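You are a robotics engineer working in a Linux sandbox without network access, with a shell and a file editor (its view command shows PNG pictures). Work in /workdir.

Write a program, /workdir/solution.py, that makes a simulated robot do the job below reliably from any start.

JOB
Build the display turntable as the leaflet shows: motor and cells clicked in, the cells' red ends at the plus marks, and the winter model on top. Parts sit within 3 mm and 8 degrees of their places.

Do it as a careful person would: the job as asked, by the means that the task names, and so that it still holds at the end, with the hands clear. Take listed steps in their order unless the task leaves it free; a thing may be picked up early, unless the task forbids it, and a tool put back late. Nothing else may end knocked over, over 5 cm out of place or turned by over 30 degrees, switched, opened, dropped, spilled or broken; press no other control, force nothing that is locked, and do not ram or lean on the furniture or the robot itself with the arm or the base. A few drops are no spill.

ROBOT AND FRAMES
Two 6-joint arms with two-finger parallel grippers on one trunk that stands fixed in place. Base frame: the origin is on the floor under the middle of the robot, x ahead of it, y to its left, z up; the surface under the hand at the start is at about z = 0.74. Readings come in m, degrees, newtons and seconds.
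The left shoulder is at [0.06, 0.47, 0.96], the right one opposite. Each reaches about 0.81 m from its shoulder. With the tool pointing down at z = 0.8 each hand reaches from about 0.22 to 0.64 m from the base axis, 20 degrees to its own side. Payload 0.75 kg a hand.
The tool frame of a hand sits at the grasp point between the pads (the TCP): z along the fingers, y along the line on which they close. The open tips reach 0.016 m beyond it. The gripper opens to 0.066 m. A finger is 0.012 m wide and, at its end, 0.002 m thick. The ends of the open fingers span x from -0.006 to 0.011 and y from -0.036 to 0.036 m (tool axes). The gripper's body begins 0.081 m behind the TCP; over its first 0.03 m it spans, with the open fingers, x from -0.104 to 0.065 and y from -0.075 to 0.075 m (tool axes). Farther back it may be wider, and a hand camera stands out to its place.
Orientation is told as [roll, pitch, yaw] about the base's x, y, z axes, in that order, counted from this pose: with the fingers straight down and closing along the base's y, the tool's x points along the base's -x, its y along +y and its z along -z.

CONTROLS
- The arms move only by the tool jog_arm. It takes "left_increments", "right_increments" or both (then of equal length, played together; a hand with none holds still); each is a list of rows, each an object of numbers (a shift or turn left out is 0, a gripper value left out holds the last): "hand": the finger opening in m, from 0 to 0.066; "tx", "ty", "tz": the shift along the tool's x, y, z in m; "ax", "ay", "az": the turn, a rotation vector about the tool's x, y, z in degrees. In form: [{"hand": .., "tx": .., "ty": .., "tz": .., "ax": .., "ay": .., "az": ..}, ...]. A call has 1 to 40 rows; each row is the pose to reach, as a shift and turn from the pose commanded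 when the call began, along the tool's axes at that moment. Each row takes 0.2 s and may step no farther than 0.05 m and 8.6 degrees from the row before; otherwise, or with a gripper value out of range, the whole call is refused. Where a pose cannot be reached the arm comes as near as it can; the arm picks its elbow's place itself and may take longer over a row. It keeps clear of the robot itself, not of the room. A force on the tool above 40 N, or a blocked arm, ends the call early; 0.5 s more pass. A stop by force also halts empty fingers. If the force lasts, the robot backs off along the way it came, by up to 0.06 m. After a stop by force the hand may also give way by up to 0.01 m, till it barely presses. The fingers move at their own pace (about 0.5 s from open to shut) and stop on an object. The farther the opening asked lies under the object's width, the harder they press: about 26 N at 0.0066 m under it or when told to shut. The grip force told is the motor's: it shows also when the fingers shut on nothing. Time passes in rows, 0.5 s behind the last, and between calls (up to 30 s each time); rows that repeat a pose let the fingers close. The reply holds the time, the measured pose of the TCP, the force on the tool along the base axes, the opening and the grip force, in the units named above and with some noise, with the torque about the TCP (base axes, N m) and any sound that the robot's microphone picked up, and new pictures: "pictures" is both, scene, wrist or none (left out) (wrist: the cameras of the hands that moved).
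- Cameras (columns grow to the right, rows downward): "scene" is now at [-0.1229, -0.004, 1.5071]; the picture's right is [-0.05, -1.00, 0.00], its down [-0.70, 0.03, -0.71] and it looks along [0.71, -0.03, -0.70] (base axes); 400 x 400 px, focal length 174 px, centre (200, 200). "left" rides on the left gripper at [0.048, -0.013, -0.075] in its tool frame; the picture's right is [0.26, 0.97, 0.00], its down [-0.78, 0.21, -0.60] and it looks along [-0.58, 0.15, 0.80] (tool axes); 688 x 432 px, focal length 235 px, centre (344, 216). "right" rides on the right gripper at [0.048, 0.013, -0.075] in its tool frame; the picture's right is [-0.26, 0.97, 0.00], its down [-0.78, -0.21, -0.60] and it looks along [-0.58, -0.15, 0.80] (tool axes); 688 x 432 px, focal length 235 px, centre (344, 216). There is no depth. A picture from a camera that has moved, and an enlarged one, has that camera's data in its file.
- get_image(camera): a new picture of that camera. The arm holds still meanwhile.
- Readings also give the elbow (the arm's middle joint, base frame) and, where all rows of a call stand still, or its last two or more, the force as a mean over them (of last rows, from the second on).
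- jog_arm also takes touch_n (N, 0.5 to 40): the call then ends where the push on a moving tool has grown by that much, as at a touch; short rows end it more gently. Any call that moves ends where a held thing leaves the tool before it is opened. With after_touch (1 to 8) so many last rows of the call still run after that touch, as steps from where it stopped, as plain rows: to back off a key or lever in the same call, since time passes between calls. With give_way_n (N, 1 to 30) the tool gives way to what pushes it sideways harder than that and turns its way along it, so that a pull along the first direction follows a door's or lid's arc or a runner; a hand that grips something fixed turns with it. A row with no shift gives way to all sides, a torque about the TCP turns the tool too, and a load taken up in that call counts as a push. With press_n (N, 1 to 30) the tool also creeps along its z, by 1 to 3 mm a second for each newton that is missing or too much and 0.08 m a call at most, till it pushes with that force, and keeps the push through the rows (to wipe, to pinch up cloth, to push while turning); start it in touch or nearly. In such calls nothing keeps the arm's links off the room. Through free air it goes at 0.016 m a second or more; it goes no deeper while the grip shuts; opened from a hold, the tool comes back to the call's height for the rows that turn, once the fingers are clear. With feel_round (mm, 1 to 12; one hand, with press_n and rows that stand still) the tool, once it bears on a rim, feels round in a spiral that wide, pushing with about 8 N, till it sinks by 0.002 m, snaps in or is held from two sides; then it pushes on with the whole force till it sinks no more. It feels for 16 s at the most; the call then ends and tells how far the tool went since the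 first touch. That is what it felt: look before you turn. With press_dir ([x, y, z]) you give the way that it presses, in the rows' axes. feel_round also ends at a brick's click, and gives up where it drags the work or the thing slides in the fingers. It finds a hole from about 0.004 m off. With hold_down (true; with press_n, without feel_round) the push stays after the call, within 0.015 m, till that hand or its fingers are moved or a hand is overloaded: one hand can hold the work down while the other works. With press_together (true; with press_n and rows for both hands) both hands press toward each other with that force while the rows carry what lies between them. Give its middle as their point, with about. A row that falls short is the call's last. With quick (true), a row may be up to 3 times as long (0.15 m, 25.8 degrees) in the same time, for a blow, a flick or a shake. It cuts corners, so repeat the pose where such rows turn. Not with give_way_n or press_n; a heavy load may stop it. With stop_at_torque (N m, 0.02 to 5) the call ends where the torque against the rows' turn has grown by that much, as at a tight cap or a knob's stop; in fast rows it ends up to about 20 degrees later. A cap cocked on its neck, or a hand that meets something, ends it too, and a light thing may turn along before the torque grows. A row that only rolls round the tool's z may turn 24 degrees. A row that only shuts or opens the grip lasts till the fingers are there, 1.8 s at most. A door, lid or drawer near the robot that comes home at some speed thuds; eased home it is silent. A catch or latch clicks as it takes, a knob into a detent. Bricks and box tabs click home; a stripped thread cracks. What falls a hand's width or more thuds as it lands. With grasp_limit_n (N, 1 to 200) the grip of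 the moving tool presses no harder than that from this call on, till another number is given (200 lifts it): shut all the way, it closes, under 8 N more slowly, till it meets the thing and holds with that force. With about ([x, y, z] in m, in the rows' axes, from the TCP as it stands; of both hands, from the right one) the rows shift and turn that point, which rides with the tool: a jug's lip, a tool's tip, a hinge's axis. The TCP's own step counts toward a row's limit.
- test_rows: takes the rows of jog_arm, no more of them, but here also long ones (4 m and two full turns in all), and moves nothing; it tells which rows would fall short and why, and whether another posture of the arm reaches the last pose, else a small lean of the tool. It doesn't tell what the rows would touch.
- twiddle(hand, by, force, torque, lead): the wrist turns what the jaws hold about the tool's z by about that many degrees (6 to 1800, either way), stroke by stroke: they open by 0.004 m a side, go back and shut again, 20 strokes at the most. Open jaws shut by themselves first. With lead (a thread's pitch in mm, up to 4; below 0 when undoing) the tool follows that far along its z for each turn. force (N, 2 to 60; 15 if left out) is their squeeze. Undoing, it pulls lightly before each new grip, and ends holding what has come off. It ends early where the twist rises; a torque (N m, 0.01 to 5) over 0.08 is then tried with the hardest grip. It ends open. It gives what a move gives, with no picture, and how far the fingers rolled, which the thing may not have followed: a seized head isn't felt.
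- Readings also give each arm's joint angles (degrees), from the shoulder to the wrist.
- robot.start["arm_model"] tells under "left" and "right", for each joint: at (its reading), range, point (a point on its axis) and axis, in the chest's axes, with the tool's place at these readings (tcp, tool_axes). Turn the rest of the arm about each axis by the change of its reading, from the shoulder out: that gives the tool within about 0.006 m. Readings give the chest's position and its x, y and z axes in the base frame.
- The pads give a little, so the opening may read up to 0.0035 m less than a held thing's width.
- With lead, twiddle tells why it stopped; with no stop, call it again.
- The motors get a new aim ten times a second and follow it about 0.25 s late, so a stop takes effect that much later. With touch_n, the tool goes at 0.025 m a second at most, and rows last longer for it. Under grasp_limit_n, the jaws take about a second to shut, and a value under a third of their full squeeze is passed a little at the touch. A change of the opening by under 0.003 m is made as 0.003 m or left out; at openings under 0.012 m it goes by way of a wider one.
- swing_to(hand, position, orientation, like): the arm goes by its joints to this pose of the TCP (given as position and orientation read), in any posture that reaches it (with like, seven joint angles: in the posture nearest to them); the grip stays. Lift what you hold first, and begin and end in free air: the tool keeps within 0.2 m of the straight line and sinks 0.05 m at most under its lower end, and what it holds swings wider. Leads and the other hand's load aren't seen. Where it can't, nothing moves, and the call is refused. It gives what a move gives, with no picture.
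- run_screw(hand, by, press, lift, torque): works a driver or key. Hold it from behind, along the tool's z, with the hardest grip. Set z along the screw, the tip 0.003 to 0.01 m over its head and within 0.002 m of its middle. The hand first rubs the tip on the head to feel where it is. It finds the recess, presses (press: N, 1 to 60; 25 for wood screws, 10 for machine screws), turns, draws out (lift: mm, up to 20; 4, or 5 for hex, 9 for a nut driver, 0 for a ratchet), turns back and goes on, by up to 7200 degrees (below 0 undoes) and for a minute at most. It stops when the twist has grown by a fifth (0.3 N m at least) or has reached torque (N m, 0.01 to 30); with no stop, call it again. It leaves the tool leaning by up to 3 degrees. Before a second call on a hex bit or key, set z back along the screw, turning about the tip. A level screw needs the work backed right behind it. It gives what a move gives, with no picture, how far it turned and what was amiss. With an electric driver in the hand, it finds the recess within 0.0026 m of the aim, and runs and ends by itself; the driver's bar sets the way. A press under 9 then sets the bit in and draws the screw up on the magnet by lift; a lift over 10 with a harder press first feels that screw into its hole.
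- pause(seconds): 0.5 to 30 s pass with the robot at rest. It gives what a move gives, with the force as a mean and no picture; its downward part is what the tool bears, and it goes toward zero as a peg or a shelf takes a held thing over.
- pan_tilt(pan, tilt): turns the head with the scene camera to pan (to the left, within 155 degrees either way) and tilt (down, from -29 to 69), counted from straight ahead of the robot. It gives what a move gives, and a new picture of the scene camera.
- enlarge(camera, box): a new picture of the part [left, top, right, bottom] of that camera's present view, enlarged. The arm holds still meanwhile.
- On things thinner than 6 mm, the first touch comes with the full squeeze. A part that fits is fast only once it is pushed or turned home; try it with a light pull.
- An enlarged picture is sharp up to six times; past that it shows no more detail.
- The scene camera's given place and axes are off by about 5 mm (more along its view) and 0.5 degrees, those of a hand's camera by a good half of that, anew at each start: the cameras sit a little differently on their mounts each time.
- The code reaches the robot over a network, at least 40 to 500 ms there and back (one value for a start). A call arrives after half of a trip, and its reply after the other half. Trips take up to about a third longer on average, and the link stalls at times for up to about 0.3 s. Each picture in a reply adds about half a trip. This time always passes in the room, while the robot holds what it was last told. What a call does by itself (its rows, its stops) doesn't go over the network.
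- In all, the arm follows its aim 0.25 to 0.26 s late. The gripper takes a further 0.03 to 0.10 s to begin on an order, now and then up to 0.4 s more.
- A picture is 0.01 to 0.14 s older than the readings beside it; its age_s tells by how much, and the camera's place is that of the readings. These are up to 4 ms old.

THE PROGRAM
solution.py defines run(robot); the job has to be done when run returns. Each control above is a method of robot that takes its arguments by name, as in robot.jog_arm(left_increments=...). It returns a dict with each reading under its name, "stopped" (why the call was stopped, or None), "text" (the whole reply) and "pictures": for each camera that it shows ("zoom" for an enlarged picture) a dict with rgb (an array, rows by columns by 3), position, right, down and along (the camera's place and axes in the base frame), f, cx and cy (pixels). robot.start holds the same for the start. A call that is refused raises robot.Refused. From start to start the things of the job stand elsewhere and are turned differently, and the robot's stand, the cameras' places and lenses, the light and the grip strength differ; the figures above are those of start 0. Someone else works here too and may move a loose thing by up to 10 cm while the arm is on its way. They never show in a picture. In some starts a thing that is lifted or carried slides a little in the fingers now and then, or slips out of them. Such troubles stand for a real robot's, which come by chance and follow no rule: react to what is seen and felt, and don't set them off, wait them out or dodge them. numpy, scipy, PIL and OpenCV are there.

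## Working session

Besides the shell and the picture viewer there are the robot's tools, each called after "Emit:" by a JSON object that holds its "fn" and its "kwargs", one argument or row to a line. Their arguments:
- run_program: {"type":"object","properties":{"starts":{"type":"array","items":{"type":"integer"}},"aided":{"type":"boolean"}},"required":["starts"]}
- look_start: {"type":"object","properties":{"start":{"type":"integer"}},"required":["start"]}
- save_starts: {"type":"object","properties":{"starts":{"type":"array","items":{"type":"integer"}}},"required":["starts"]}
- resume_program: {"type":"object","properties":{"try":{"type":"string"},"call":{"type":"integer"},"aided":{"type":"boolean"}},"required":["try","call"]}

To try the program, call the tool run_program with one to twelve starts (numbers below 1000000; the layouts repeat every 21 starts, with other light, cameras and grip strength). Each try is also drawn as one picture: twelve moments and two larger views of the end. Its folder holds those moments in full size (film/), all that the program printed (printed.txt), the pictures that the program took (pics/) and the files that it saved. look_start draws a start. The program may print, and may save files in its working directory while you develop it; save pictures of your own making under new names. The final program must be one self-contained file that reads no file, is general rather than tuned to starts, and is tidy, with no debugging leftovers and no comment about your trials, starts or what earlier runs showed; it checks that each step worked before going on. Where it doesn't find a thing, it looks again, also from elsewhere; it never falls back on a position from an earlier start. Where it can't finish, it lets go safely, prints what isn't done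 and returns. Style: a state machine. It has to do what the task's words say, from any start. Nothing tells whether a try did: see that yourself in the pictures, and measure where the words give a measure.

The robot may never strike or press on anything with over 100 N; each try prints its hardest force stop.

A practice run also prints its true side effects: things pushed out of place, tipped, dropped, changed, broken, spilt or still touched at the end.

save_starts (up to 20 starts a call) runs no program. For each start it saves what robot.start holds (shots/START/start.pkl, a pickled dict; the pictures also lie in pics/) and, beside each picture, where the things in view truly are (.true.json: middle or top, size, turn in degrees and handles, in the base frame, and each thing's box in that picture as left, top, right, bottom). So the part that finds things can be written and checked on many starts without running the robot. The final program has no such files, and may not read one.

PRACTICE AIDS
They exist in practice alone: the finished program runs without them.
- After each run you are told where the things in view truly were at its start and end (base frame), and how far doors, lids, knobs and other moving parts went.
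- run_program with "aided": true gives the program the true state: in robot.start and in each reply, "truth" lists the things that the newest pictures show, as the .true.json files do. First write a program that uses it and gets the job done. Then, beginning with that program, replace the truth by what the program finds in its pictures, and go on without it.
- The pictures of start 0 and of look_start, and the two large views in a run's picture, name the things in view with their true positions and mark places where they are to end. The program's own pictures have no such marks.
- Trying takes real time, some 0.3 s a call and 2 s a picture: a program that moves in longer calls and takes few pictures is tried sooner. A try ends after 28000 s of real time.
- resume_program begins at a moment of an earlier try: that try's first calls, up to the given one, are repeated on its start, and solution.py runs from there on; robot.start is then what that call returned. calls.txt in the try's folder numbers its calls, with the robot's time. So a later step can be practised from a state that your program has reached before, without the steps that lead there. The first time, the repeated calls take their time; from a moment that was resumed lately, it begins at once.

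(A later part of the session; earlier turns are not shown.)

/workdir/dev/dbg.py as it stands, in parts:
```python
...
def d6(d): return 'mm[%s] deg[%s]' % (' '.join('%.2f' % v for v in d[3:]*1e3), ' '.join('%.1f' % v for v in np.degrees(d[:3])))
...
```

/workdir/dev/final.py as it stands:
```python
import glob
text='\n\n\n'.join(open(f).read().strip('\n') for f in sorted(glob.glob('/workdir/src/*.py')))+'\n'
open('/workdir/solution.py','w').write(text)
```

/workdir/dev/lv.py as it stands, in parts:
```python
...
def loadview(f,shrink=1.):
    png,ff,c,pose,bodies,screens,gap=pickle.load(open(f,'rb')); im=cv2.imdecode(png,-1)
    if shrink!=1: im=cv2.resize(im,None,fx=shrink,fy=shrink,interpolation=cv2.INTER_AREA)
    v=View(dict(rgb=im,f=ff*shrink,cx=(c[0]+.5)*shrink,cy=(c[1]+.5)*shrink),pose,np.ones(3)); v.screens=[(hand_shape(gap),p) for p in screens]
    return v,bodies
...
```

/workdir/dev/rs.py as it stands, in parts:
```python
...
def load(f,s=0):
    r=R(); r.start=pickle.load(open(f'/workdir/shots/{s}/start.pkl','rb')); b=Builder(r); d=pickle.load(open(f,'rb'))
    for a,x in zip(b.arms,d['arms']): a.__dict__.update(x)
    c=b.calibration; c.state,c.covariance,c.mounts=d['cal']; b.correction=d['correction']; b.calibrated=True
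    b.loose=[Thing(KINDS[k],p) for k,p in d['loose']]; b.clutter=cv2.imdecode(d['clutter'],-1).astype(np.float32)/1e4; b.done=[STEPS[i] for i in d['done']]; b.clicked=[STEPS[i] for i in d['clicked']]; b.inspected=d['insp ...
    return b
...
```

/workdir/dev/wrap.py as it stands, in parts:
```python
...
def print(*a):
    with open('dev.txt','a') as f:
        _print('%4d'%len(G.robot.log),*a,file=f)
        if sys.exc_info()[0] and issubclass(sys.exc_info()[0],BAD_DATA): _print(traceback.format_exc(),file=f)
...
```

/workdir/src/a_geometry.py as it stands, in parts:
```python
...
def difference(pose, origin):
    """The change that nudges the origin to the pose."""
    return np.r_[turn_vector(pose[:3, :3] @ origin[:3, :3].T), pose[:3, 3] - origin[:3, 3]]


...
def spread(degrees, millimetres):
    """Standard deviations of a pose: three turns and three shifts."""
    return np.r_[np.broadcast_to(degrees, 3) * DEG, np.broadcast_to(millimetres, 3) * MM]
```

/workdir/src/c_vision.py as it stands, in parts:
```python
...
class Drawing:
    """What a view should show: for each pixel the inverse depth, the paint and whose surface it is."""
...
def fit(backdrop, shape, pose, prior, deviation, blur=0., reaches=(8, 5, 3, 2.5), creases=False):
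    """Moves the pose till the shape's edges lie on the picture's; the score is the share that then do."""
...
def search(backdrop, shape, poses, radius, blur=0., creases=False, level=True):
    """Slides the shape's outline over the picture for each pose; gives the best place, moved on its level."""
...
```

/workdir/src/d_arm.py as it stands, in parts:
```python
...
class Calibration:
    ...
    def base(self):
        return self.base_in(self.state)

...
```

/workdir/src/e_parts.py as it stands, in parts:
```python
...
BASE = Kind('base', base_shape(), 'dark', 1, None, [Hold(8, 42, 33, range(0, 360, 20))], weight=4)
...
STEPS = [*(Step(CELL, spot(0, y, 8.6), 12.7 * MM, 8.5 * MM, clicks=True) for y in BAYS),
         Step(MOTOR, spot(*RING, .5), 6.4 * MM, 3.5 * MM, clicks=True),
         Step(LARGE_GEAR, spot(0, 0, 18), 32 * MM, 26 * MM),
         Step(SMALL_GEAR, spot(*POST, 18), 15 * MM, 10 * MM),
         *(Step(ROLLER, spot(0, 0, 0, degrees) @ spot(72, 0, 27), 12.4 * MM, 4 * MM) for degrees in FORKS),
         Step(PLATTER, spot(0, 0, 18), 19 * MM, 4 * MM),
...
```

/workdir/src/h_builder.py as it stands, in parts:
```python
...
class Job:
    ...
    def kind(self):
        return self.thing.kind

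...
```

View /tmp/m.png

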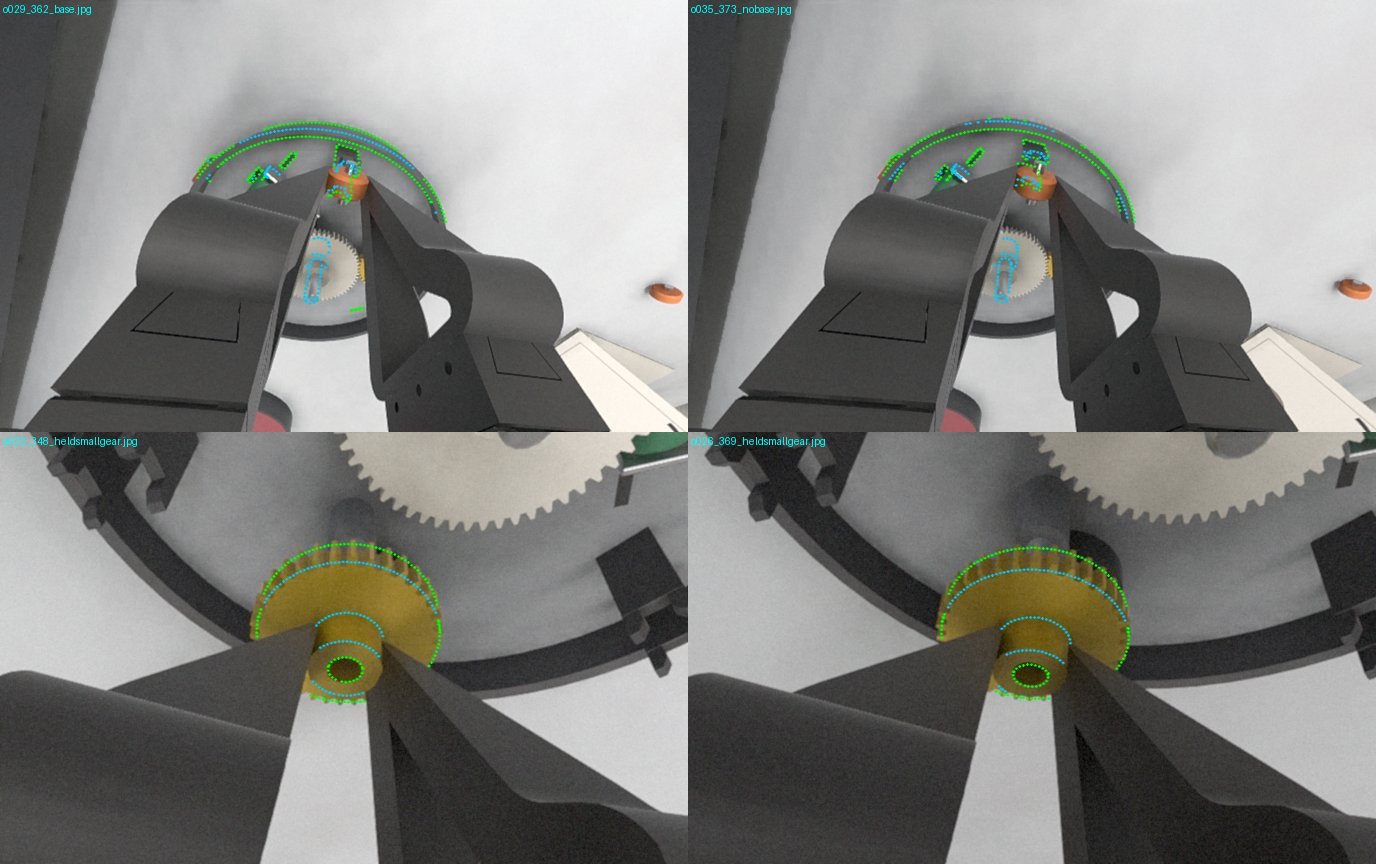

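```bash
cd /workdir; cat dev/lv.py; python3 - <<'E'
import pickle,numpy as np
np.set_printoptions(suppress=True,precision=1)
for d,lo,hi in (('035_start502',346,450),('034_start418',282,386)):
    log=pickle.load(open('runs/%s/log.pkl'%d,'rb')); last=None
    for i in range(lo,hi):
        n,k,r=log[i]; t={x['name']:x for x in r.get('truth') or []}
        if 'small gear' in t and 'large gear' in t and 'turntable base' in t:
            a=np.radians(t['turntable base']['yaw']); R=np.array([[np.cos(a),-np.sin(a)],[np.sin(a),np.cos(a)]])
            post=np.array(t['large gear']['centre'][:2])*1e3+R@(-33.23,33.23)
            c=np.array(t['small gear']['centre'])*1e3
            s=(n,tuple(np.round(c[:2]-post,1).tolist()),round(c[2]-772.5,1),t['small gear'].get('tilt'))
            if s[2]<18.5 and s[1:]!=last: print(i+1,*s)
            last=s[1:]
    print()
E
```

```text
import sys,glob,pickle,time
exec(''.join(open(f).read() for f in sorted(glob.glob('/workdir/src/*.py')))+open('/workdir/dev/dbg.py').read())
def loadview(f,shrink=1.):
    png,ff,c,pose,bodies,screens,gap=pickle.load(open(f,'rb')); im=cv2.imdecode(png,-1)
    if shrink!=1: im=cv2.resize(im,None,fx=shrink,fy=shrink,interpolation=cv2.INTER_AREA)
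    v=View(dict(rgb=im,f=ff*shrink,cx=(c[0]+.5)*shrink,cy=(c[1]+.5)*shrink),pose,np.ones(3)); v.screens=[(hand_shape(gap),p) for p in screens]
    return v,bodies
KIND={k.name.replace(' ',''):k for k in (CELL,ROLLER,MOTOR,SMALL_GEAR,LARGE_GEAR,PLATTER,MODEL)}
351 jog_arm (0.6, -0.7) 16.5 1
352 jog_arm (0.6, -1.7) 14.5 1
353 jog_arm (1.6, -1.7) 14.5 2
354 jog_arm (1.6, -1.7) 14.5 4
355 jog_arm (1.6, -1.7) 14.5 5
362 jog_arm (0.6, -0.7) 15.5 1
363 jog_arm (2.6, -4.7) 15.5 2
364 jog_arm (2.6, -3.7) 15.5 2
371 jog_arm (0.6, 0.3) 14.5 1
372 jog_arm (0.6, -1.7) 14.5 1
373 jog_arm (0.6, -1.7) 14.5 0
377 jog_arm (2.6, -1.7) 16.5 0
378 jog_arm (2.6, -0.7) 14.5 0
379 jog_arm (2.6, -1.7) 14.5 0
380 jog_arm (1.6, -1.7) 14.5 1
387 jog_arm (-0.4, 0.3) 14.5 2
388 jog_arm (0.6, -1.7) 13.5 2
396 jog_arm (2.6, -2.7) 17.5 1
397 jog_arm (1.6, -1.7) 14.5 1
399 jog_arm (3.6, -4.7) 14.5 1
405 jog_arm (-0.4, 1.3) 17.5 0
406 jog_arm (1.6, 1.3) 14.5 0
407 jog_arm (0.6, -0.7) 13.5 0
409 jog_arm (0.6, -0.7) 13.5 1
413 jog_arm (-0.4, -1.7) 17.5 1
414 jog_arm (1.6, -3.7) 17.5 1
417 jog_arm (0.6, -2.7) 15.5 1
418 jog_arm (1.6, -3.7) 15.5 1
419 jog_arm (2.6, -5.7) 15.5 2
426 jog_arm (3.6, -1.7) 17.5 1
427 jog_arm (4.6, -1.7) 15.5 1
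428 jog_arm (4.6, -1.7) 15.5 2
429 jog_arm (4.6, -2.7) 15.5 2
431 jog_arm (4.6, -2.7) 15.5 1
437 jog_arm (-0.4, -0.7) 15.5 2
438 jog_arm (0.6, -1.7) 14.5 3
446 jog_arm (2.6, -2.7) 15.5 2
447 jog_arm (4.6, -5.7) 15.5 3

287 jog_arm (1.5, -1.3) 16.5 0
288 jog_arm (1.5, -2.3) 15.5 1
289 jog_arm (2.5, -3.3) 15.5 1
290 jog_arm (2.5, -4.3) 15.5 1
296 jog_arm (0.5, -2.3) 16.5 1
297 jog_arm (1.5, -3.3) 15.5 1
306 jog_arm (0.5, -1.3) 15.5 1
307 jog_arm (1.5, -2.3) 15.5 2
308 jog_arm (1.5, -3.3) 15.5 2
316 jog_arm (1.5, -1.3) 16.5 2
317 jog_arm (2.5, -2.3) 15.5 2
318 jog_arm (2.5, -3.3) 15.5 2
325 jog_arm (0.5, -2.3) 14.5 1
326 jog_arm (0.5, -1.3) 13.5 1
335 jog_arm (1.5, -2.3) 14.5 1
336 jog_arm (1.5, -1.3) 13.5 1
337 jog_arm (0.5, -1.3) 13.5 1
343 jog_arm (-0.5, 0.7) 16.5 2
344 jog_arm (0.5, -1.3) 14.5 3
346 jog_arm (0.5, -1.3) 13.5 2
352 jog_arm (0.5, -5.3) 17.5 3
353 jog_arm (0.5, -5.3) 15.5 3
361 jog_arm (2.5, -1.3) 16.5 2
362 jog_arm (3.5, -2.3) 15.5 3
363 jog_arm (3.5, -3.3) 15.5 3
371 jog_arm (-0.5, -2.3) 17.5 3
372 jog_arm (-1.5, -2.3) 15.5 2
373 jog_arm (-0.5, -2.3) 14.5 3
374 jog_arm (0.5, -2.3) 14.5 3
375 jog_arm (0.5, -2.3) 14.5 2
381 jog_arm (2.5, -6.3) 16.5 4
382 jog_arm (2.5, -4.3) 15.5 3
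383 jog_arm (3.5, -6.3) 15.5 3
```

```bash
cd /workdir; python3 - <<'E'
import glob,re,collections
st=collections.defaultdict(list)
for f in sorted(glob.glob('runs/02[34]*/dev.txt')+glob.glob('runs/03[345]*/dev.txt')):
    cur=None
    for l in open(f):
        m=re.search(r'FETCH t=\S+ (.*) (left|right) (seat|spot).* pitch (-?\d+)',l)
        if m: cur=[0]; 
        if m and m.group(3)=='seat': st[m.group(1),int(m.group(4))].append(cur)
        if ' SEAT ' in l and cur: cur[0]+=1
for k in sorted(st):
    v=[x[0] for x in st[k] if x[0]]
    print(k,len(v),'first time',sum(x==1 for x in v),sorted(x for x in v if x>1))
E
cat > /tmp/t.py <<'E'
exec(open('/workdir/dev/lv.py').read())
d='/workdir/runs/035_start510/'
v,b=loadview(d+'v035_373_nobase.pkl'); base=b[0]
for n in ('v029_362_base','v031_365_base','v035_373_nobase'):
    v,_=loadview(d+n+'.pkl')
    bd=Drawing(v,[(s.kind.shape,base@s.seat) for s in STEPS[:6]])
    for rad in (0,.012):
      for dev in (spread(5,15),spread([.5,.5,5],[15,15,1])):
        p=search(bd,BASE.shape,[base],rad).pose
        for _ in range(2): s=fit(bd,BASE.shape,p,p,dev); p=s.pose
        print(n,rad,'%.2f'%s.score,s.count,d6(difference(p,base)))
E
python3 /tmp/t.py
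```

```text
('cell', -24) 2 first time 2 []
('cell', -16) 4 first time 4 []
('cell', 0) 112 first time 112 []
('cell', 8) 2 first time 2 []
('large gear', -16) 5 first time 4 [3]
('large gear', -8) 11 first time 10 [2]
('large gear', 0) 44 first time 38 [2, 2, 2, 2, 2, 3]
('model', -8) 23 first time 23 []
('model', 0) 33 first time 33 []
('model', 8) 3 first time 3 []
('model', 16) 0 first time 0 []
('motor', -16) 3 first time 3 []
('motor', -8) 17 first time 15 [2, 5]
('motor', 0) 40 first time 39 [2]
('platter', -8) 42 first time 41 [2]
('platter', 0) 19 first time 19 []
('roller', -24) 15 first time 15 []
('roller', -16) 8 first time 7 [5]
('roller', -8) 33 first time 30 [2, 2, 2]
('roller', 0) 110 first time 98 [2, 2, 2, 2, 2, 3, 3, 3, 3, 4, 4, 5]
('roller', 8) 5 first time 5 []
('roller', 16) 6 first time 5 [4]
('roller', 24) 3 first time 2 [2]
('small gear', -16) 15 first time 7 [2, 2, 2, 2, 2, 2, 11, 11]
('small gear', -8) 12 first time 10 [8, 16]
('small gear', 0) 36 first time 33 [2, 2, 3]
v029_362_base 0 0.63 255 mm[-0.67 0.57 -4.15] deg[5.7 1.9 -0.4]
v029_362_base 0 0.59 236 mm[-0.25 -0.31 -0.32] deg[0.4 0.5 -0.1]
v029_362_base 0.012 0.64 259 mm[-0.70 0.59 -4.05] deg[6.0 1.8 -0.4]
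v029_362_base 0.012 0.60 230 mm[-0.23 -0.33 -0.24] deg[0.3 0.4 -0.0]
v031_365_base 0 0.64 210 mm[-0.08 -0.20 -0.06] deg[0.3 0.0 -0.0]
v031_365_base 0 0.64 219 mm[-0.06 -0.23 0.04] deg[0.2 -0.1 -0.0]
v031_365_base 0.012 0.69 224 mm[-0.43 0.31 -3.44] deg[5.2 2.1 -0.2]
v031_365_base 0.012 0.64 213 mm[-0.07 -0.22 0.06] deg[0.2 -0.0 -0.1]
v035_373_nobase 0 0.66 270 mm[-0.36 0.44 -3.21] deg[4.0 2.4 -0.1]
v035_373_nobase 0 0.65 234 mm[-0.03 -0.26 -0.09] deg[0.3 0.4 -0.0]
v035_373_nobase 0.012 0.60 289 mm[-0.64 1.01 -5.33] deg[6.8 3.5 -0.3]
v035_373_nobase 0.012 0.65 243 mm[-0.02 -0.24 -0.16] deg[0.4 0.5 -0.0]
```

```bash
cd /workdir; cp -r src /tmp/src_035; python3 dev/final.py; python3 -c "import solution"; md5sum solution.py; wc -l solution.py; grep -n -i "truth\|open(\|pickle\|imwrite\|debug\|TODO\|trial\|start [0-9]\|import " solution.py; grep -n "print(" solution.py; tail -25 solution.py
```

```text
39181197aced36022885cbc7aa2f07c1  solution.py
2211 solution.py
7:import contextlib
8:import copy
9:import enum
10:import itertools
11:from dataclasses import dataclass, field, replace
13:import cv2
14:import numpy as np
15:from scipy import ndimage, optimize
16:from scipy.spatial import ConvexHull
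1591:                print(f'{state.name.lower()}: {trouble}')
2172:            print(f'the {step.kind.name} does not sit in its seat')
2197:        print('Not done:', ', '.join(step.kind.name for step in self.to_do))
2208:            print(f'The {step.kind.name} is in its seat, but was not heard to click.')
            elif job.arm.gap > 3 * MM and job.kind is not BASE and job.rescues < 3:
                job.spot = next(itertools.islice(self.free_spots(job.thing, job.arm), 2 * job.rescues, None), None)
                job.step, job.rescues = None, job.rescues + 1
                if job.spot is not None:
                    return State.SET_DOWN
            self.abandon_job()
        return State.SURVEY

    def give_up(self):
        """Tells what is left to do, and lets go."""
        print('Not done:', ', '.join(step.kind.name for step in self.to_do))
        if self.job:
            self.abandon_job()
        return State.DONE


def run(robot):
    builder = Builder(robot)
    builder.run()
    for step in builder.done:
        if step.clicks and step not in builder.clicked:
            print(f'The {step.kind.name} is in its seat, but was not heard to click.')
    for arm in builder.arms:
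        with contextlib.suppress(Trouble, robot.Refused):
            builder.park(arm)
```

Emit:
{"fn": "run_program", "kwargs": {
  "starts": [20,600,601,602,603,604,605,606,607,609,610,611]
}}

```text
start 20: the program ran to its end; ended at 795 s after 590 calls; force stops 0; side effects: none; picture: runs/036_start20/film.png
truly, at the start (base frame, m): turntable base middle [0.572, -0.016, 0.768], turned -158.0 degrees; small gear middle [0.395, -0.042, 0.746], turned -18.0 degrees; large gear middle [0.361, 0.09, 0.746], turned -10.0 degrees; orange roller middle [0.612, 0.146, 0.749], turned -148.0 degrees; orange roller middle [0.658, 0.189, 0.749], turned -52.0 degrees; orange roller middle [0.747, 0.262, 0.749], turned -164.0 degrees; turntable platter middle [0.522, -0.293, 0.758], turned 115.0 degrees; mounted winter model middle [0.582, -0.509, 0.766], turned -47.0 degrees; small motor middle [0.351, 0.021, 0.752], turned -56.0 degrees; green cell middle [0.562, 0.223, 0.747], turned -55.0 degrees; green cell middle [0.389, 0.192, 0.747], turned 108.0 degrees; cell rest middle [0.493, 0.26, 0.745], turned -89.0 degrees; roller rest middle [0.606, 0.285, 0.744], turned -90.0 degrees
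truly, at the end (base frame, m): turntable base middle [0.338, 0.039, 0.768], turned 144.0 degrees; small gear middle [0.345, -0.008, 0.772], turned -21.0 degrees; large gear middle [0.338, 0.038, 0.772], turned -19.0 degrees; orange roller middle [0.295, -0.021, 0.775], turned 54.0 degrees; orange roller middle [0.41, 0.031, 0.775], turned -6.0 degrees; orange roller middle [0.308, 0.104, 0.775], turned 114.0 degrees; turntable platter middle [0.337, 0.039, 0.784], turned 170.0 degrees; mounted winter model middle [0.346, 0.051, 0.813], turned 143.0 degrees; small motor middle [0.364, -0.022, 0.76], turned -42.0 degrees; green cell middle [0.372, 0.087, 0.757], turned 144.0 degrees; green cell middle [0.355, 0.063, 0.757], turned 145.0 degrees; model fuel can middle [0.291, 0.62, 0.751], turned -75.0 degrees; model tool chest middle [0.221, 0.69, 0.748], turned -80.0 degrees; turret shell middle [0.306, 0.708, 0.752], turned -84.0 degrees; cell rest middle [0.493, 0.26, 0.745], turned -89.0 degrees; model gun middle [0.388, 0.787, 0.746], turned -87.0 degrees

start 600: the program ran to its end; ended at 842 s after 553 calls; force stops 0; side effects: none; picture: runs/036_start600/film.png
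truly, at the start (base frame, m): turntable base middle [0.384, -0.024, 0.768], turned -129.0 degrees; small gear middle [0.56, -0.015, 0.746], turned 26.0 degrees; large gear middle [0.75, 0.394, 0.746], turned -27.0 degrees; orange roller middle [0.565, 0.037, 0.749], turned -135.0 degrees; orange roller middle [0.629, 0.45, 0.749], turned 99.0 degrees; orange roller middle [0.68, 0.239, 0.749], turned -29.0 degrees; turntable platter middle [0.518, -0.267, 0.758], turned -88.0 degrees; mounted winter model middle [0.532, -0.442, 0.766], turned -60.0 degrees; small motor middle [0.409, 0.145, 0.752], turned 22.0 degrees; green cell middle [0.584, 0.174, 0.747], turned 57.0 degrees; cell rest middle [0.496, 0.285, 0.745], turned -90.0 degrees; roller rest middle [0.606, 0.285, 0.744], turned -90.0 degrees
truly, at the end (base frame, m): turntable base middle [0.333, 0.037, 0.768], turned -124.0 degrees; small gear middle [0.38, 0.045, 0.772], turned 96.0 degrees; large gear middle [0.334, 0.037, 0.772], turned 27.0 degrees; orange roller middle [0.269, 0.005, 0.775], turned 26.0 degrees; orange roller middle [0.395, -0.004, 0.775], turned -34.0 degrees; orange roller middle [0.34, 0.109, 0.775], turned 86.0 degrees; turntable platter middle [0.335, 0.037, 0.784], turned -49.0 degrees; mounted winter model middle [0.322, 0.046, 0.813], turned -125.0 degrees; small motor middle [0.394, 0.065, 0.76], turned 92.0 degrees; green cell middle [0.285, 0.07, 0.757], turned -125.0 degrees; green cell middle [0.309, 0.053, 0.757], turned -124.0 degrees; model tool chest middle [0.221, 0.69, 0.748], turned -80.0 degrees; turret shell middle [0.306, 0.708, 0.752], turned -84.0 degrees; cell rest middle [0.496, 0.285, 0.745], turned -90.0 degrees; model gun middle [0.388, 0.787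, 0.746], turned -87.0 degrees

start 601: the program ran to its end; ended at 900 s after 623 calls; force stops 0; side effects: none; picture: runs/036_start601/film.png
truly, at the start (base frame, m): turntable base middle [0.518, -0.046, 0.768], turned -174.0 degrees; small gear middle [0.706, 0.359, 0.746], turned -45.0 degrees; large gear middle [0.369, 0.223, 0.746], turned -136.0 degrees; orange roller middle [0.653, -0.056, 0.749], turned 29.0 degrees; orange roller middle [0.457, 0.177, 0.749], turned 144.0 degrees; orange roller middle [0.321, 0.006, 0.749], turned 12.0 degrees; turntable platter middle [0.585, -0.264, 0.758], turned -85.0 degrees; mounted winter model middle [0.56, -0.461, 0.766], turned 179.0 degrees; small motor middle [0.451, 0.111, 0.752], turned -3.0 degrees; green cell middle [0.557, 0.231, 0.747], turned -36.0 degrees; green cell middle [0.587, 0.14, 0.747], turned 124.0 degrees; cell rest middle [0.496, 0.285, 0.745], turned -90.0 degrees; roller rest middle [0.606, 0.285, 0.744], turned -90.0 degrees
truly, at the end (base frame, m): turntable base middle [0.345, 0.034, 0.768], turned 158.0 degrees; small gear middle [0.363, -0.011, 0.772], turned 174.0 degrees; large gear middle [0.345, 0.032, 0.772], turned -157.0 degrees; orange roller middle [0.318, -0.035, 0.775], turned 68.0 degrees; orange roller middle [0.417, 0.043, 0.775], turned -172.0 degrees; turntable platter middle [0.345, 0.033, 0.784], turned -47.0 degrees; mounted winter model middle [0.351, 0.047, 0.813], turned 158.0 degrees; small motor middle [0.385, -0.02, 0.76], turned 6.0 degrees; model tool chest middle [0.221, 0.69, 0.748], turned -80.0 degrees; turret shell middle [0.306, 0.708, 0.752], turned -84.0 degrees; model aerial middle [0.466, 0.63, 0.776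], turned -90.0 degrees; cell rest middle [0.496, 0.285, 0.745], turned -90.0 degrees; model gun middle [0.388, 0.787, 0.746], turned -87.0 degrees

start 602: the program ran to its end; ended at 894 s after 574 calls; force stops 0; side effects: none; picture: runs/036_start602/film.png
truly, at the start (base frame, m): turntable base middle [0.579, -0.025, 0.768], turned 178.0 degrees; small gear middle [0.363, 0.205, 0.746], turned -149.0 degrees; large gear middle [0.443, 0.132, 0.746], turned -148.0 degrees; orange roller middle [0.592, 0.108, 0.749], turned -19.0 degrees; orange roller middle [0.451, -0.066, 0.749], turned 131.0 degrees; orange roller middle [0.731, 0.292, 0.749], turned 130.0 degrees; turntable platter middle [0.482, -0.276, 0.758], turned -176.0 degrees; mounted winter model middle [0.706, -0.356, 0.766], turned -12.0 degrees; small motor middle [0.545, 0.171, 0.752], turned -85.0 degrees; green cell middle [0.362, 0.316, 0.747], turned 8.0 degrees; green cell middle [0.554, 0.262, 0.747], turned 86.0 degrees; cell rest middle [0.496, 0.285, 0.745], turned -90.0 degrees; roller rest middle [0.606, 0.285, 0.744], turned -90.0 degrees
truly, at the end (base frame, m): turntable base middle [0.344, 0.041, 0.768], turned 161.0 degrees; small gear middle [0.364, -0.003, 0.772], turned -168.0 degrees; large gear middle [0.343, 0.04, 0.772], turned -168.0 degrees; orange roller middle [0.415, 0.054, 0.775], turned -169.0 degrees; orange roller middle [0.32, -0.028, 0.775], turned 71.0 degrees; orange roller middle [0.296, 0.094, 0.775], turned 131.0 degrees; turntable platter middle [0.344, 0.04, 0.784], turned 180.0 degrees; mounted winter model middle [0.349, 0.055, 0.813], turned 160.0 degrees; small motor middle [0.386, -0.01, 0.76], turned -89.0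 degrees; green cell middle [0.363, 0.097, 0.757], turned 161.0 degrees; green cell middle [0.353, 0.068, 0.757], turned 162.0 degrees; model tool chest middle [0.221, 0.69, 0.748], turned -80.0 degrees; turret shell middle [0.306, 0.708, 0.752], turned -84.0 degrees; model aerial middle [0.466, 0.63, 0.776], turned -90.0 degrees; cell rest middle [0.496, 0.285, 0.745], turned -90.0 degrees; model gun middle [0.388, 0.787, 0.746], turned -87.0 degrees

start 603: the program ran to its end; ended at 881 s after 569 calls; force stops 0; side effects: none; picture: runs/036_start603/film.png
truly, at the start (base frame, m): turntable base middle [0.569, -0.038, 0.768], turned 168.0 degrees; small gear middle [0.416, 0.152, 0.746], turned 9.0 degrees; large gear middle [0.512, 0.156, 0.746], turned 150.0 degrees; orange roller middle [0.389, 0.212, 0.749], turned -114.0 degrees; orange roller middle [0.426, -0.082, 0.749], turned 15.0 degrees; orange roller middle [0.582, 0.166, 0.749], turned 142.0 degrees; turntable platter middle [0.421, -0.261, 0.758], turned -91.0 degrees; mounted winter model middle [0.586, -0.502, 0.766], turned 179.0 degrees; small motor middle [0.394, 0.089, 0.752], turned -82.0 degrees; green cell middle [0.685, 0.288, 0.747], turned 155.0 degrees; green cell middle [0.679, 0.194, 0.747], turned -178.0 degrees; cell rest middle [0.496, 0.285, 0.745], turned -90.0 degrees
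truly, at the end (base frame, m): turntable base middle [0.346, 0.04, 0.768], turned 108.0 degrees; small gear middle [0.323, -0.001, 0.772], turned -4.0 degrees; large gear middle [0.345, 0.04, 0.772], turned 122.0 degrees; orange roller middle [0.277, 0.018, 0.775], turned 18.0 degrees; orange roller middle [0.36, 0.11, 0.775], turned 78.0 degrees; orange roller middle [0.398, -0.009, 0.775], turned 138.0 degrees; turntable platter middle [0.345, 0.04, 0.784], turned 91.0 degrees; mounted winter model middle [0.36, 0.045, 0.813], turned 107.0 degrees; small motor middle [0.331, -0.025, 0.76], turned -125.0 degrees; green cell middle [0.373, 0.049, 0.757], turned 108.0 degrees; green cell middle [0.402, 0.058, 0.757], turned 108.0 degrees; model tool chest middle [0.221, 0.69, 0.748], turned -80.0 degrees; turret shell middle [0.306, 0.708, 0.752], turned -84.0 degrees; cell rest middle [0.496, 0.285, 0.745], turned -90.0 degrees; model gun middle [0.388, 0.787, 0.746], turned -87.0 degrees
fetch: the platter is not where it was seen

start 604: the program ran to its end; ended at 755 s after 547 calls; force stops 0; side effects: none; picture: runs/036_start604/film.png
truly, at the start (base frame, m): turntable base middle [0.576, -0.02, 0.768], turned 94.0 degrees; small gear middle [0.438, 0.123, 0.746], turned 70.0 degrees; large gear middle [0.568, 0.171, 0.746], turned 8.0 degrees; orange roller middle [0.561, 0.238, 0.749], turned 82.0 degrees; orange roller middle [0.452, 0.4, 0.749], turned -88.0 degrees; orange roller middle [0.724, 0.353, 0.749], turned -90.0 degrees; turntable platter middle [0.48, -0.295, 0.758], turned -140.0 degrees; mounted winter model middle [0.436, -0.512, 0.766], turned -144.0 degrees; small motor middle [0.38, 0.063, 0.752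], turned -4.0 degrees; green cell middle [0.556, 0.329, 0.747], turned 43.0 degrees; green cell middle [0.387, 0.219, 0.747], turned -36.0 degrees; cell rest middle [0.496, 0.285, 0.745], turned -90.0 degrees
truly, at the end (base frame, m): turntable base middle [0.337, 0.037, 0.768], turned 74.0 degrees; large gear middle [0.336, 0.037, 0.772], turned -8.0 degrees; orange roller middle [0.388, 0.087, 0.775], turned 44.0 degrees; turntable platter middle [0.336, 0.037, 0.784], turned -110.0 degrees; mounted winter model middle [0.351, 0.033, 0.813], turned 73.0 degrees; green cell middle [0.365, 0.029, 0.757], turned 74.0 degrees; green cell middle [0.393, 0.02, 0.757], turned 73.0 degrees; model fuel can middle [0.291, 0.62, 0.751], turned -75.0 degrees; model tool chest middle [0.221, 0.69, 0.748], turned -80.0 degrees; turret shell middle [0.306, 0.708, 0.752], turned -84.0 degrees; model aerial middle [0.466, 0.63, 0.776], turned -90.0 degrees; cell rest middle [0.496, 0.285, 0.745], turned -90.0 degrees
fetch: the motor is not where it was seen

start 605: the program ran to its end; ended at 654 s after 435 calls; force stops 0; side effects: none; picture: runs/036_start605/film.png
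truly, at the start (base frame, m): turntable base middle [0.543, -0.027, 0.768], turned -90.0 degrees; small gear middle [0.384, 0.367, 0.746], turned 32.0 degrees; large gear middle [0.639, 0.417, 0.746], turned -23.0 degrees; orange roller middle [0.46, 0.117, 0.749], turned 102.0 degrees; turntable platter middle [0.365, -0.271, 0.758], turned -63.0 degrees; mounted winter model middle [0.576, -0.24, 0.766], turned -174.0 degrees; small motor middle [0.499, 0.165, 0.752], turned -170.0 degrees; green cell middle [0.551, 0.373, 0.747], turned 95.0 degrees; green cell middle [0.408, 0.181, 0.747], turned 111.0 degrees; cell rest middle [0.496, 0.285, 0.745], turned -90.0 degrees; roller rest middle [0.606, 0.285, 0.744], turned -90.0 degrees; model fuel can middle [0.291, 0.62, 0.751], turned -75.0 degrees; model aerial middle [0.466, 0.63, 0.776], turned -90.0 degrees; model fuel can middle [0.221, 0.62, 0.751], turned -105.0 degrees
truly, at the end (base frame, m): turntable base middle [0.332, 0.026, 0.768], turned -99.0 degrees; large gear middle [0.334, 0.026, 0.772], turned -76.0 degrees; orange roller middle [0.288, -0.03, 0.775], turned 51.0 degrees; turntable platter middle [0.334, 0.026, 0.784], turned -27.0 degrees; mounted winter model middle [0.319, 0.029, 0.813], turned -100.0 degrees; green cell middle [0.304, 0.03, 0.757], turned -99.0 degrees; green cell middle [0.274, 0.035, 0.757], turned -99.0 degrees; model tool chest middle [0.221, 0.69, 0.748], turned -80.0 degrees; turret shell middle [0.306, 0.708, 0.752], turned -84.0 degrees; cell rest middle [0.496, 0.285, 0.745], turned -90.0 degrees; model gun middle [0.388, 0.787, 0.746], turned -87.0 degrees

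start 606: the program ran to its end; ended at 759 s after 535 calls; force stops 0; side effects: none; picture: runs/036_start606/film.png
truly, at the start (base frame, m): turntable base middle [0.556, 0.003, 0.768], turned -83.0 degrees; small gear middle [0.423, 0.355, 0.746], turned 169.0 degrees; large gear middle [0.298, 0.002, 0.746], turned 151.0 degrees; orange roller middle [0.563, 0.219, 0.749], turned 35.0 degrees; orange roller middle [0.698, 0.324, 0.749], turned -171.0 degrees; turntable platter middle [0.522, -0.225, 0.758], turned 6.0 degrees; mounted winter model middle [0.543, -0.466, 0.766], turned -148.0 degrees; small motor middle [0.332, 0.143, 0.752], turned 134.0 degrees; green cell middle [0.412, 0.287, 0.747], turned 64.0 degrees; green cell middle [0.587, 0.296, 0.751], turned 0.0 degrees; cell rest middle [0.496, 0.285, 0.745], turned -90.0 degrees; roller rest middle [0.623, 0.321, 0.744], turned -89.0 degrees
truly, at the end (base frame, m): turntable base middle [0.346, 0.044, 0.768], turned -134.0 degrees; small gear middle [0.393, 0.044, 0.772], turned 140.0 degrees; large gear middle [0.347, 0.043, 0.772], turned 152.0 degrees; orange roller middle [0.398, -0.007, 0.775], turned -45.0 degrees; orange roller middle [0.277, 0.024, 0.775], turned -165.0 degrees; orange roller middle [0.365, 0.113, 0.775], turned 75.0 degrees; turntable platter middle [0.347, 0.044, 0.784], turned 36.0 degrees; mounted winter model middle [0.336, 0.055, 0.813], turned -135.0 degrees; small motor middle [0.41, 0.061, 0.76], turned -166.0 degrees; green cell middle [0.325, 0.064, 0.757], turned -135.0 degrees; green cell middle [0.304, 0.085, 0.757], turned -135.0 degrees; model fuel can middle [0.291, 0.62, 0.751], turned -75.0 degrees; model fuel can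 middle [0.221, 0.62, 0.751], turned -105.0 degrees; model tool chest middle [0.221, 0.69, 0.748], turned -80.0 degrees; turret shell middle [0.306, 0.708, 0.752], turned -84.0 degrees; cell rest middle [0.496, 0.285, 0.745], turned -90.0 degrees
seat: the left arm did not arrive: stopped in row 1 (left hand): the held thing left the tool; the commanded pose is now the measured one

start 607: the program ran to its end; ended at 721 s after 492 calls; force stops 0; side effects: none; picture: runs/036_start607/film.png
truly, at the start (base frame, m): turntable base middle [0.449, 0.013, 0.768], turned 156.0 degrees; small gear middle [0.699, 0.379, 0.746], turned 84.0 degrees; large gear middle [0.638, 0.149, 0.746], turned 126.0 degrees; orange roller middle [0.417, 0.343, 0.749], turned 25.0 degrees; orange roller middle [0.678, 0.279, 0.749], turned -95.0 degrees; orange roller middle [0.623, 0.437, 0.749], turned 13.0 degrees; turntable platter middle [0.442, -0.271, 0.758], turned -122.0 degrees; mounted winter model middle [0.532, -0.515, 0.766], turned -179.0 degrees; small motor middle [0.552, 0.186, 0.752], turned 43.0 degrees; green cell middle [0.38, 0.262, 0.747], turned -49.0 degrees; green cell middle [0.498, 0.184, 0.747], turned -56.0 degrees; cell rest middle [0.496, 0.285, 0.745], turned -90.0 degrees; roller rest middle [0.606, 0.285, 0.744], turned -90.0 degrees
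truly, at the end (base frame, m): turntable base middle [0.336, 0.038, 0.768], turned 176.0 degrees; small gear middle [0.367, 0.001, 0.772], turned 37.0 degrees; large gear middle [0.336, 0.037, 0.772], turned -12.0 degrees; orange roller middle [0.402, 0.068, 0.775], turned 25.0 degrees; orange roller middle [0.277, 0.078, 0.775], turned 146.0 degrees; orange roller middle [0.331, -0.035, 0.775], turned -94.0 degrees; turntable platter middle [0.337, 0.037, 0.784], turned -156.0 degrees; mounted winter model middle [0.338, 0.053, 0.813], turned 175.0 degrees; small motor middle [0.391, -0.001, 0.76], turned 39.0 degrees; green cell middle [0.341, 0.097, 0.757], turned 176.0 degrees; green cell middle [0.338, 0.067, 0.757], turned 176.0 degrees; model fuel can middle [0.291, 0.62, 0.751], turned -75.0 degrees; model fuel can middle [0.221, 0.62, 0.751], turned -105.0 degrees; model tool chest middle [0.221, 0.69, 0.748], turned -80.0 degrees; turret shell middle [0.306, 0.708, 0.752], turned -84.0 degrees; model aerial middle [0.466, 0.63, 0.776], turned -90.0 degrees

start 609: the program ran to its end; ended at 744 s after 571 calls; force stops 0; side effects: none; picture: runs/036_start609/film.png
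truly, at the start (base frame, m): turntable base middle [0.557, 0.032, 0.768], turned -91.0 degrees; small gear middle [0.569, 0.177, 0.746], turned 102.0 degrees; large gear middle [0.676, 0.297, 0.746], turned -86.0 degrees; orange roller middle [0.42, 0.108, 0.749], turned 151.0 degrees; orange roller middle [0.609, 0.417, 0.749], turned -160.0 degrees; turntable platter middle [0.447, -0.248, 0.758], turned 16.0 degrees; mounted winter model middle [0.46, -0.432, 0.766], turned -118.0 degrees; small motor middle [0.377, 0.027, 0.752], turned -135.0 degrees; green cell middle [0.459, 0.186, 0.747], turned -166.0 degrees; green cell middle [0.36, 0.119, 0.747], turned 4.0 degrees; cell rest middle [0.496, 0.285, 0.745], turned -90.0 degrees; roller rest middle [0.606, 0.285, 0.744], turned -90.0 degrees
truly, at the end (base frame, m): turntable base middle [0.345, 0.044, 0.768], turned -10.0 degrees; large gear middle [0.345, 0.045, 0.772], turned -128.0 degrees; orange roller middle [0.4, -0.002, 0.775], turned 140.0 degrees; turntable platter middle [0.345, 0.045, 0.784], turned -24.0 degrees; mounted winter model middle [0.343, 0.03, 0.813], turned -10.0 degrees; green cell middle [0.335, -0.014, 0.757], turned -10.0 degrees; green cell middle [0.34, 0.015, 0.757], turned -10.0 degrees; model fuel can middle [0.291, 0.62, 0.751], turned -75.0 degrees; model tool chest middle [0.221, 0.69, 0.748], turned -80.0 degrees; turret shell middle [0.306, 0.708, 0.752], turned -84.0 degrees; model aerial middle [0.466, 0.63, 0.776], turned -90.0 degrees; cell rest middle [0.496, 0.285, 0.745], turned -90.0 degrees

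start 610: the program ran to its end; ended at 769 s after 585 calls; force stops 0; side effects: none; picture: runs/036_start610/film.png
truly, at the start (base frame, m): turntable base middle [0.551, -0.082, 0.768], turned -16.0 degrees; small gear middle [0.374, 0.085, 0.746], turned 125.0 degrees; large gear middle [0.64, 0.154, 0.746], turned -20.0 degrees; orange roller middle [0.345, 0.253, 0.749], turned 35.0 degrees; orange roller middle [0.699, 0.433, 0.749], turned 78.0 degrees; orange roller middle [0.489, 0.16, 0.749], turned 101.0 degrees; turntable platter middle [0.581, -0.308, 0.758], turned 179.0 degrees; mounted winter model middle [0.583, -0.489, 0.766], turned 11.0 degrees; small motor middle [0.46, 0.066, 0.752], turned -93.0 degrees; green cell middle [0.463, 0.222, 0.751], turned 18.0 degrees; green cell middle [0.354, 0.16, 0.747], turned -46.0 degrees; cell rest middle [0.507, 0.255, 0.745], turned -81.0 degrees; roller rest middle [0.606, 0.285, 0.744], turned -90.0 degrees
truly, at the end (base frame, m): turntable base middle [0.327, 0.03, 0.768], turned -28.0 degrees; large gear middle [0.328, 0.031, 0.772], turned -180.0 degrees; orange roller middle [0.366, -0.031, 0.775], turned 122.0 degrees; turntable platter middle [0.328, 0.031, 0.784], turned -133.0 degrees; mounted winter model middle [0.321, 0.018, 0.813], turned -28.0 degrees; green cell middle [0.3, -0.022, 0.757], turned -28.0 degrees; green cell middle [0.314, 0.004, 0.758], turned -28.0 degrees; model fuel can middle [0.221, 0.62, 0.751], turned -105.0 degrees; model tool chest middle [0.221, 0.69, 0.748], turned -80.0 degrees; turret shell middle [0.306, 0.708, 0.752], turned -84.0 degrees; model aerial middle [0.466, 0.63, 0.776], turned -90.0 degrees; model gun middle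 [0.388, 0.787, 0.746], turned -87.0 degrees
fetch: the roller is not where it was seen

start 611: the program ran to its end; ended at 742 s after 542 calls; force stops 0; side effects: none; picture: runs/036_start611/film.png
truly, at the start (base frame, m): turntable base middle [0.481, -0.016, 0.768], turned -87.0 degrees; small gear middle [0.633, -0.052, 0.746], turned -156.0 degrees; large gear middle [0.642, 0.138, 0.746], turned -73.0 degrees; orange roller middle [0.647, 0.404, 0.749], turned -66.0 degrees; orange roller middle [0.544, 0.141, 0.749], turned -58.0 degrees; orange roller middle [0.679, 0.301, 0.749], turned -7.0 degrees; turntable platter middle [0.581, -0.259, 0.758], turned -69.0 degrees; mounted winter model middle [0.377, -0.504, 0.766], turned -89.0 degrees; small motor middle [0.499, 0.133, 0.752], turned 76.0 degrees; green cell middle [0.558, 0.306, 0.747], turned -134.0 degrees; green cell middle [0.401, 0.139, 0.747], turned -31.0 degrees; cell rest middle [0.497, 0.318, 0.745], turned -105.0 degrees; roller rest middle [0.606, 0.285, 0.744], turned -90.0 degrees
truly, at the end (base frame, m): turntable base middle [0.331, 0.035, 0.768], turned -103.0 degrees; large gear middle [0.332, 0.035, 0.772], turned 5.0 degrees; orange roller middle [0.284, -0.018, 0.775], turned -133.0 degrees; turntable platter middle [0.332, 0.035, 0.784], turned -20.0 degrees; mounted winter model middle [0.318, 0.039, 0.813], turned -103.0 degrees; green cell middle [0.273, 0.048, 0.757], turned -103.0 degrees; green cell middle [0.303, 0.042, 0.757], turned -103.0 degrees; model tool chest middle [0.221, 0.69, 0.748], turned -80.0 degrees; turret shell middle [0.306, 0.708, 0.752], turned -84.0 degrees; cell rest middle [0.497, 0.318, 0.745], turned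 -105.0 degrees; model gun middle [0.388, 0.787, 0.746], turned -87.0 degrees
```

```bash
cd /workdir; md5sum solution.py; for d in runs/036*; do echo "$d: $(cat $d/printed.txt | tr '\n' '|' | cut -c1-200)"; done; ls runs/036_start605/pics | tail -12; tail -3 runs/036_start605/calls.txt | cut -c1-200; grep -n "get_image\|enlarge" runs/036_start605/calls.txt | tail -32 | cut -c1-90; cat runs/036_start605/pics/$(ls runs/036_start605/pics | grep json | tail -1) | head -c 500
```

```text
39181197aced36022885cbc7aa2f07c1  solution.py
runs/036_start20: 
runs/036_start600: 
runs/036_start601: 
runs/036_start602: 
runs/036_start603: fetch: the platter is not where it was seen|
runs/036_start604: fetch: the motor is not where it was seen|
runs/036_start605: 
runs/036_start606: seat: the left arm did not arrive: stopped in row 1 (left hand): the held thing left the tool; the commanded pose is now the measured one|
runs/036_start607: 
runs/036_start609: 
runs/036_start610: fetch: the roller is not where it was seen|
runs/036_start611: 
448_zoom.json
448_zoom.png
451_zoom.json
451_zoom.png
463_zoom.json
463_zoom.png
464_right.json
464_right.png
476_right.json
476_right.png
477_zoom.json
477_zoom.png
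433 648.3 s get_image
434 648.8 s enlarge
435 653.5 s jog_arm
299:299 466.4 s enlarge
301:301 471.2 s enlarge
304:304 479.6 s enlarge
314:314 491.8 s enlarge
315:315 492.1 s get_image
328:328 507.7 s get_image
329:329 508.2 s enlarge
331:331 513.4 s enlarge
333:333 516.0 s enlarge
349:349 537.5 s enlarge
350:350 537.7 s get_image
361:361 550.1 s get_image
362:362 550.6 s enlarge
365:365 560.2 s get_image
366:366 560.8 s enlarge
367:367 561.1 s enlarge
368:368 561.4 s enlarge
369:369 561.7 s enlarge
370:370 562.0 s enlarge
372:372 565.8 s get_image
373:373 566.4 s enlarge
374:374 566.7 s enlarge
376:376 574.1 s enlarge
378:378 577.1 s enlarge
390:390 592.7 s enlarge
404:404 607.2 s enlarge
406:406 615.7 s enlarge
409:409 619.6 s enlarge
421:421 636.7 s enlarge
422:422 637.0 s get_image
433:433 648.3 s get_image
434:434 648.8 s enlarge
{"position": [0.3024, 0.0413, 0.9528], "right": [0.4381, 0.8978, -0.0461], "down": [0.7398, -0.331, 0.5858], "along": [0.5106, -0.2907, -0.8092], "f": 269.0, "cx": 349.6, "cy": 247.6, "age_s": 0.109}
```

```bash
cd /workdir; cat > dev/insp.py <<'E'
import sys,glob,cv2,numpy as np,os
ims=[]
for s in sys.argv[2:]:
    fs=sorted(glob.glob('/workdir/runs/%s_start%s/pics/*.png'%(sys.argv[1],s)),key=lambda f:int(os.path.basename(f).split('_')[0]))
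    i=max(i for i in range(len(fs)-5) if fs[i].endswith('right.png') and all(f.endswith('zoom.png') for f in fs[i+1:i+6]))
    j=next((j for j in range(i+1,i+8) if fs[j].endswith('right.png')),i)
    for f in (fs[i],fs[j]):
        im=cv2.imread(f)[20:400,150:540]; im=(255*(im/255.)**.7).astype(np.uint8)
        cv2.putText(im,s+' '+os.path.basename(f),(4,14),0,.5,(255,0,0),1); ims.append(im)
while len(ims)%4: ims.append(ims[0]*0)
cv2.imwrite('/tmp/m.png',np.vstack([np.hstack(ims[k:k+4]) for k in range(0,len(ims),4)]))
E
python3 dev/insp.py 036 601 604 605 609 610 611
```

```text
(no output)
```

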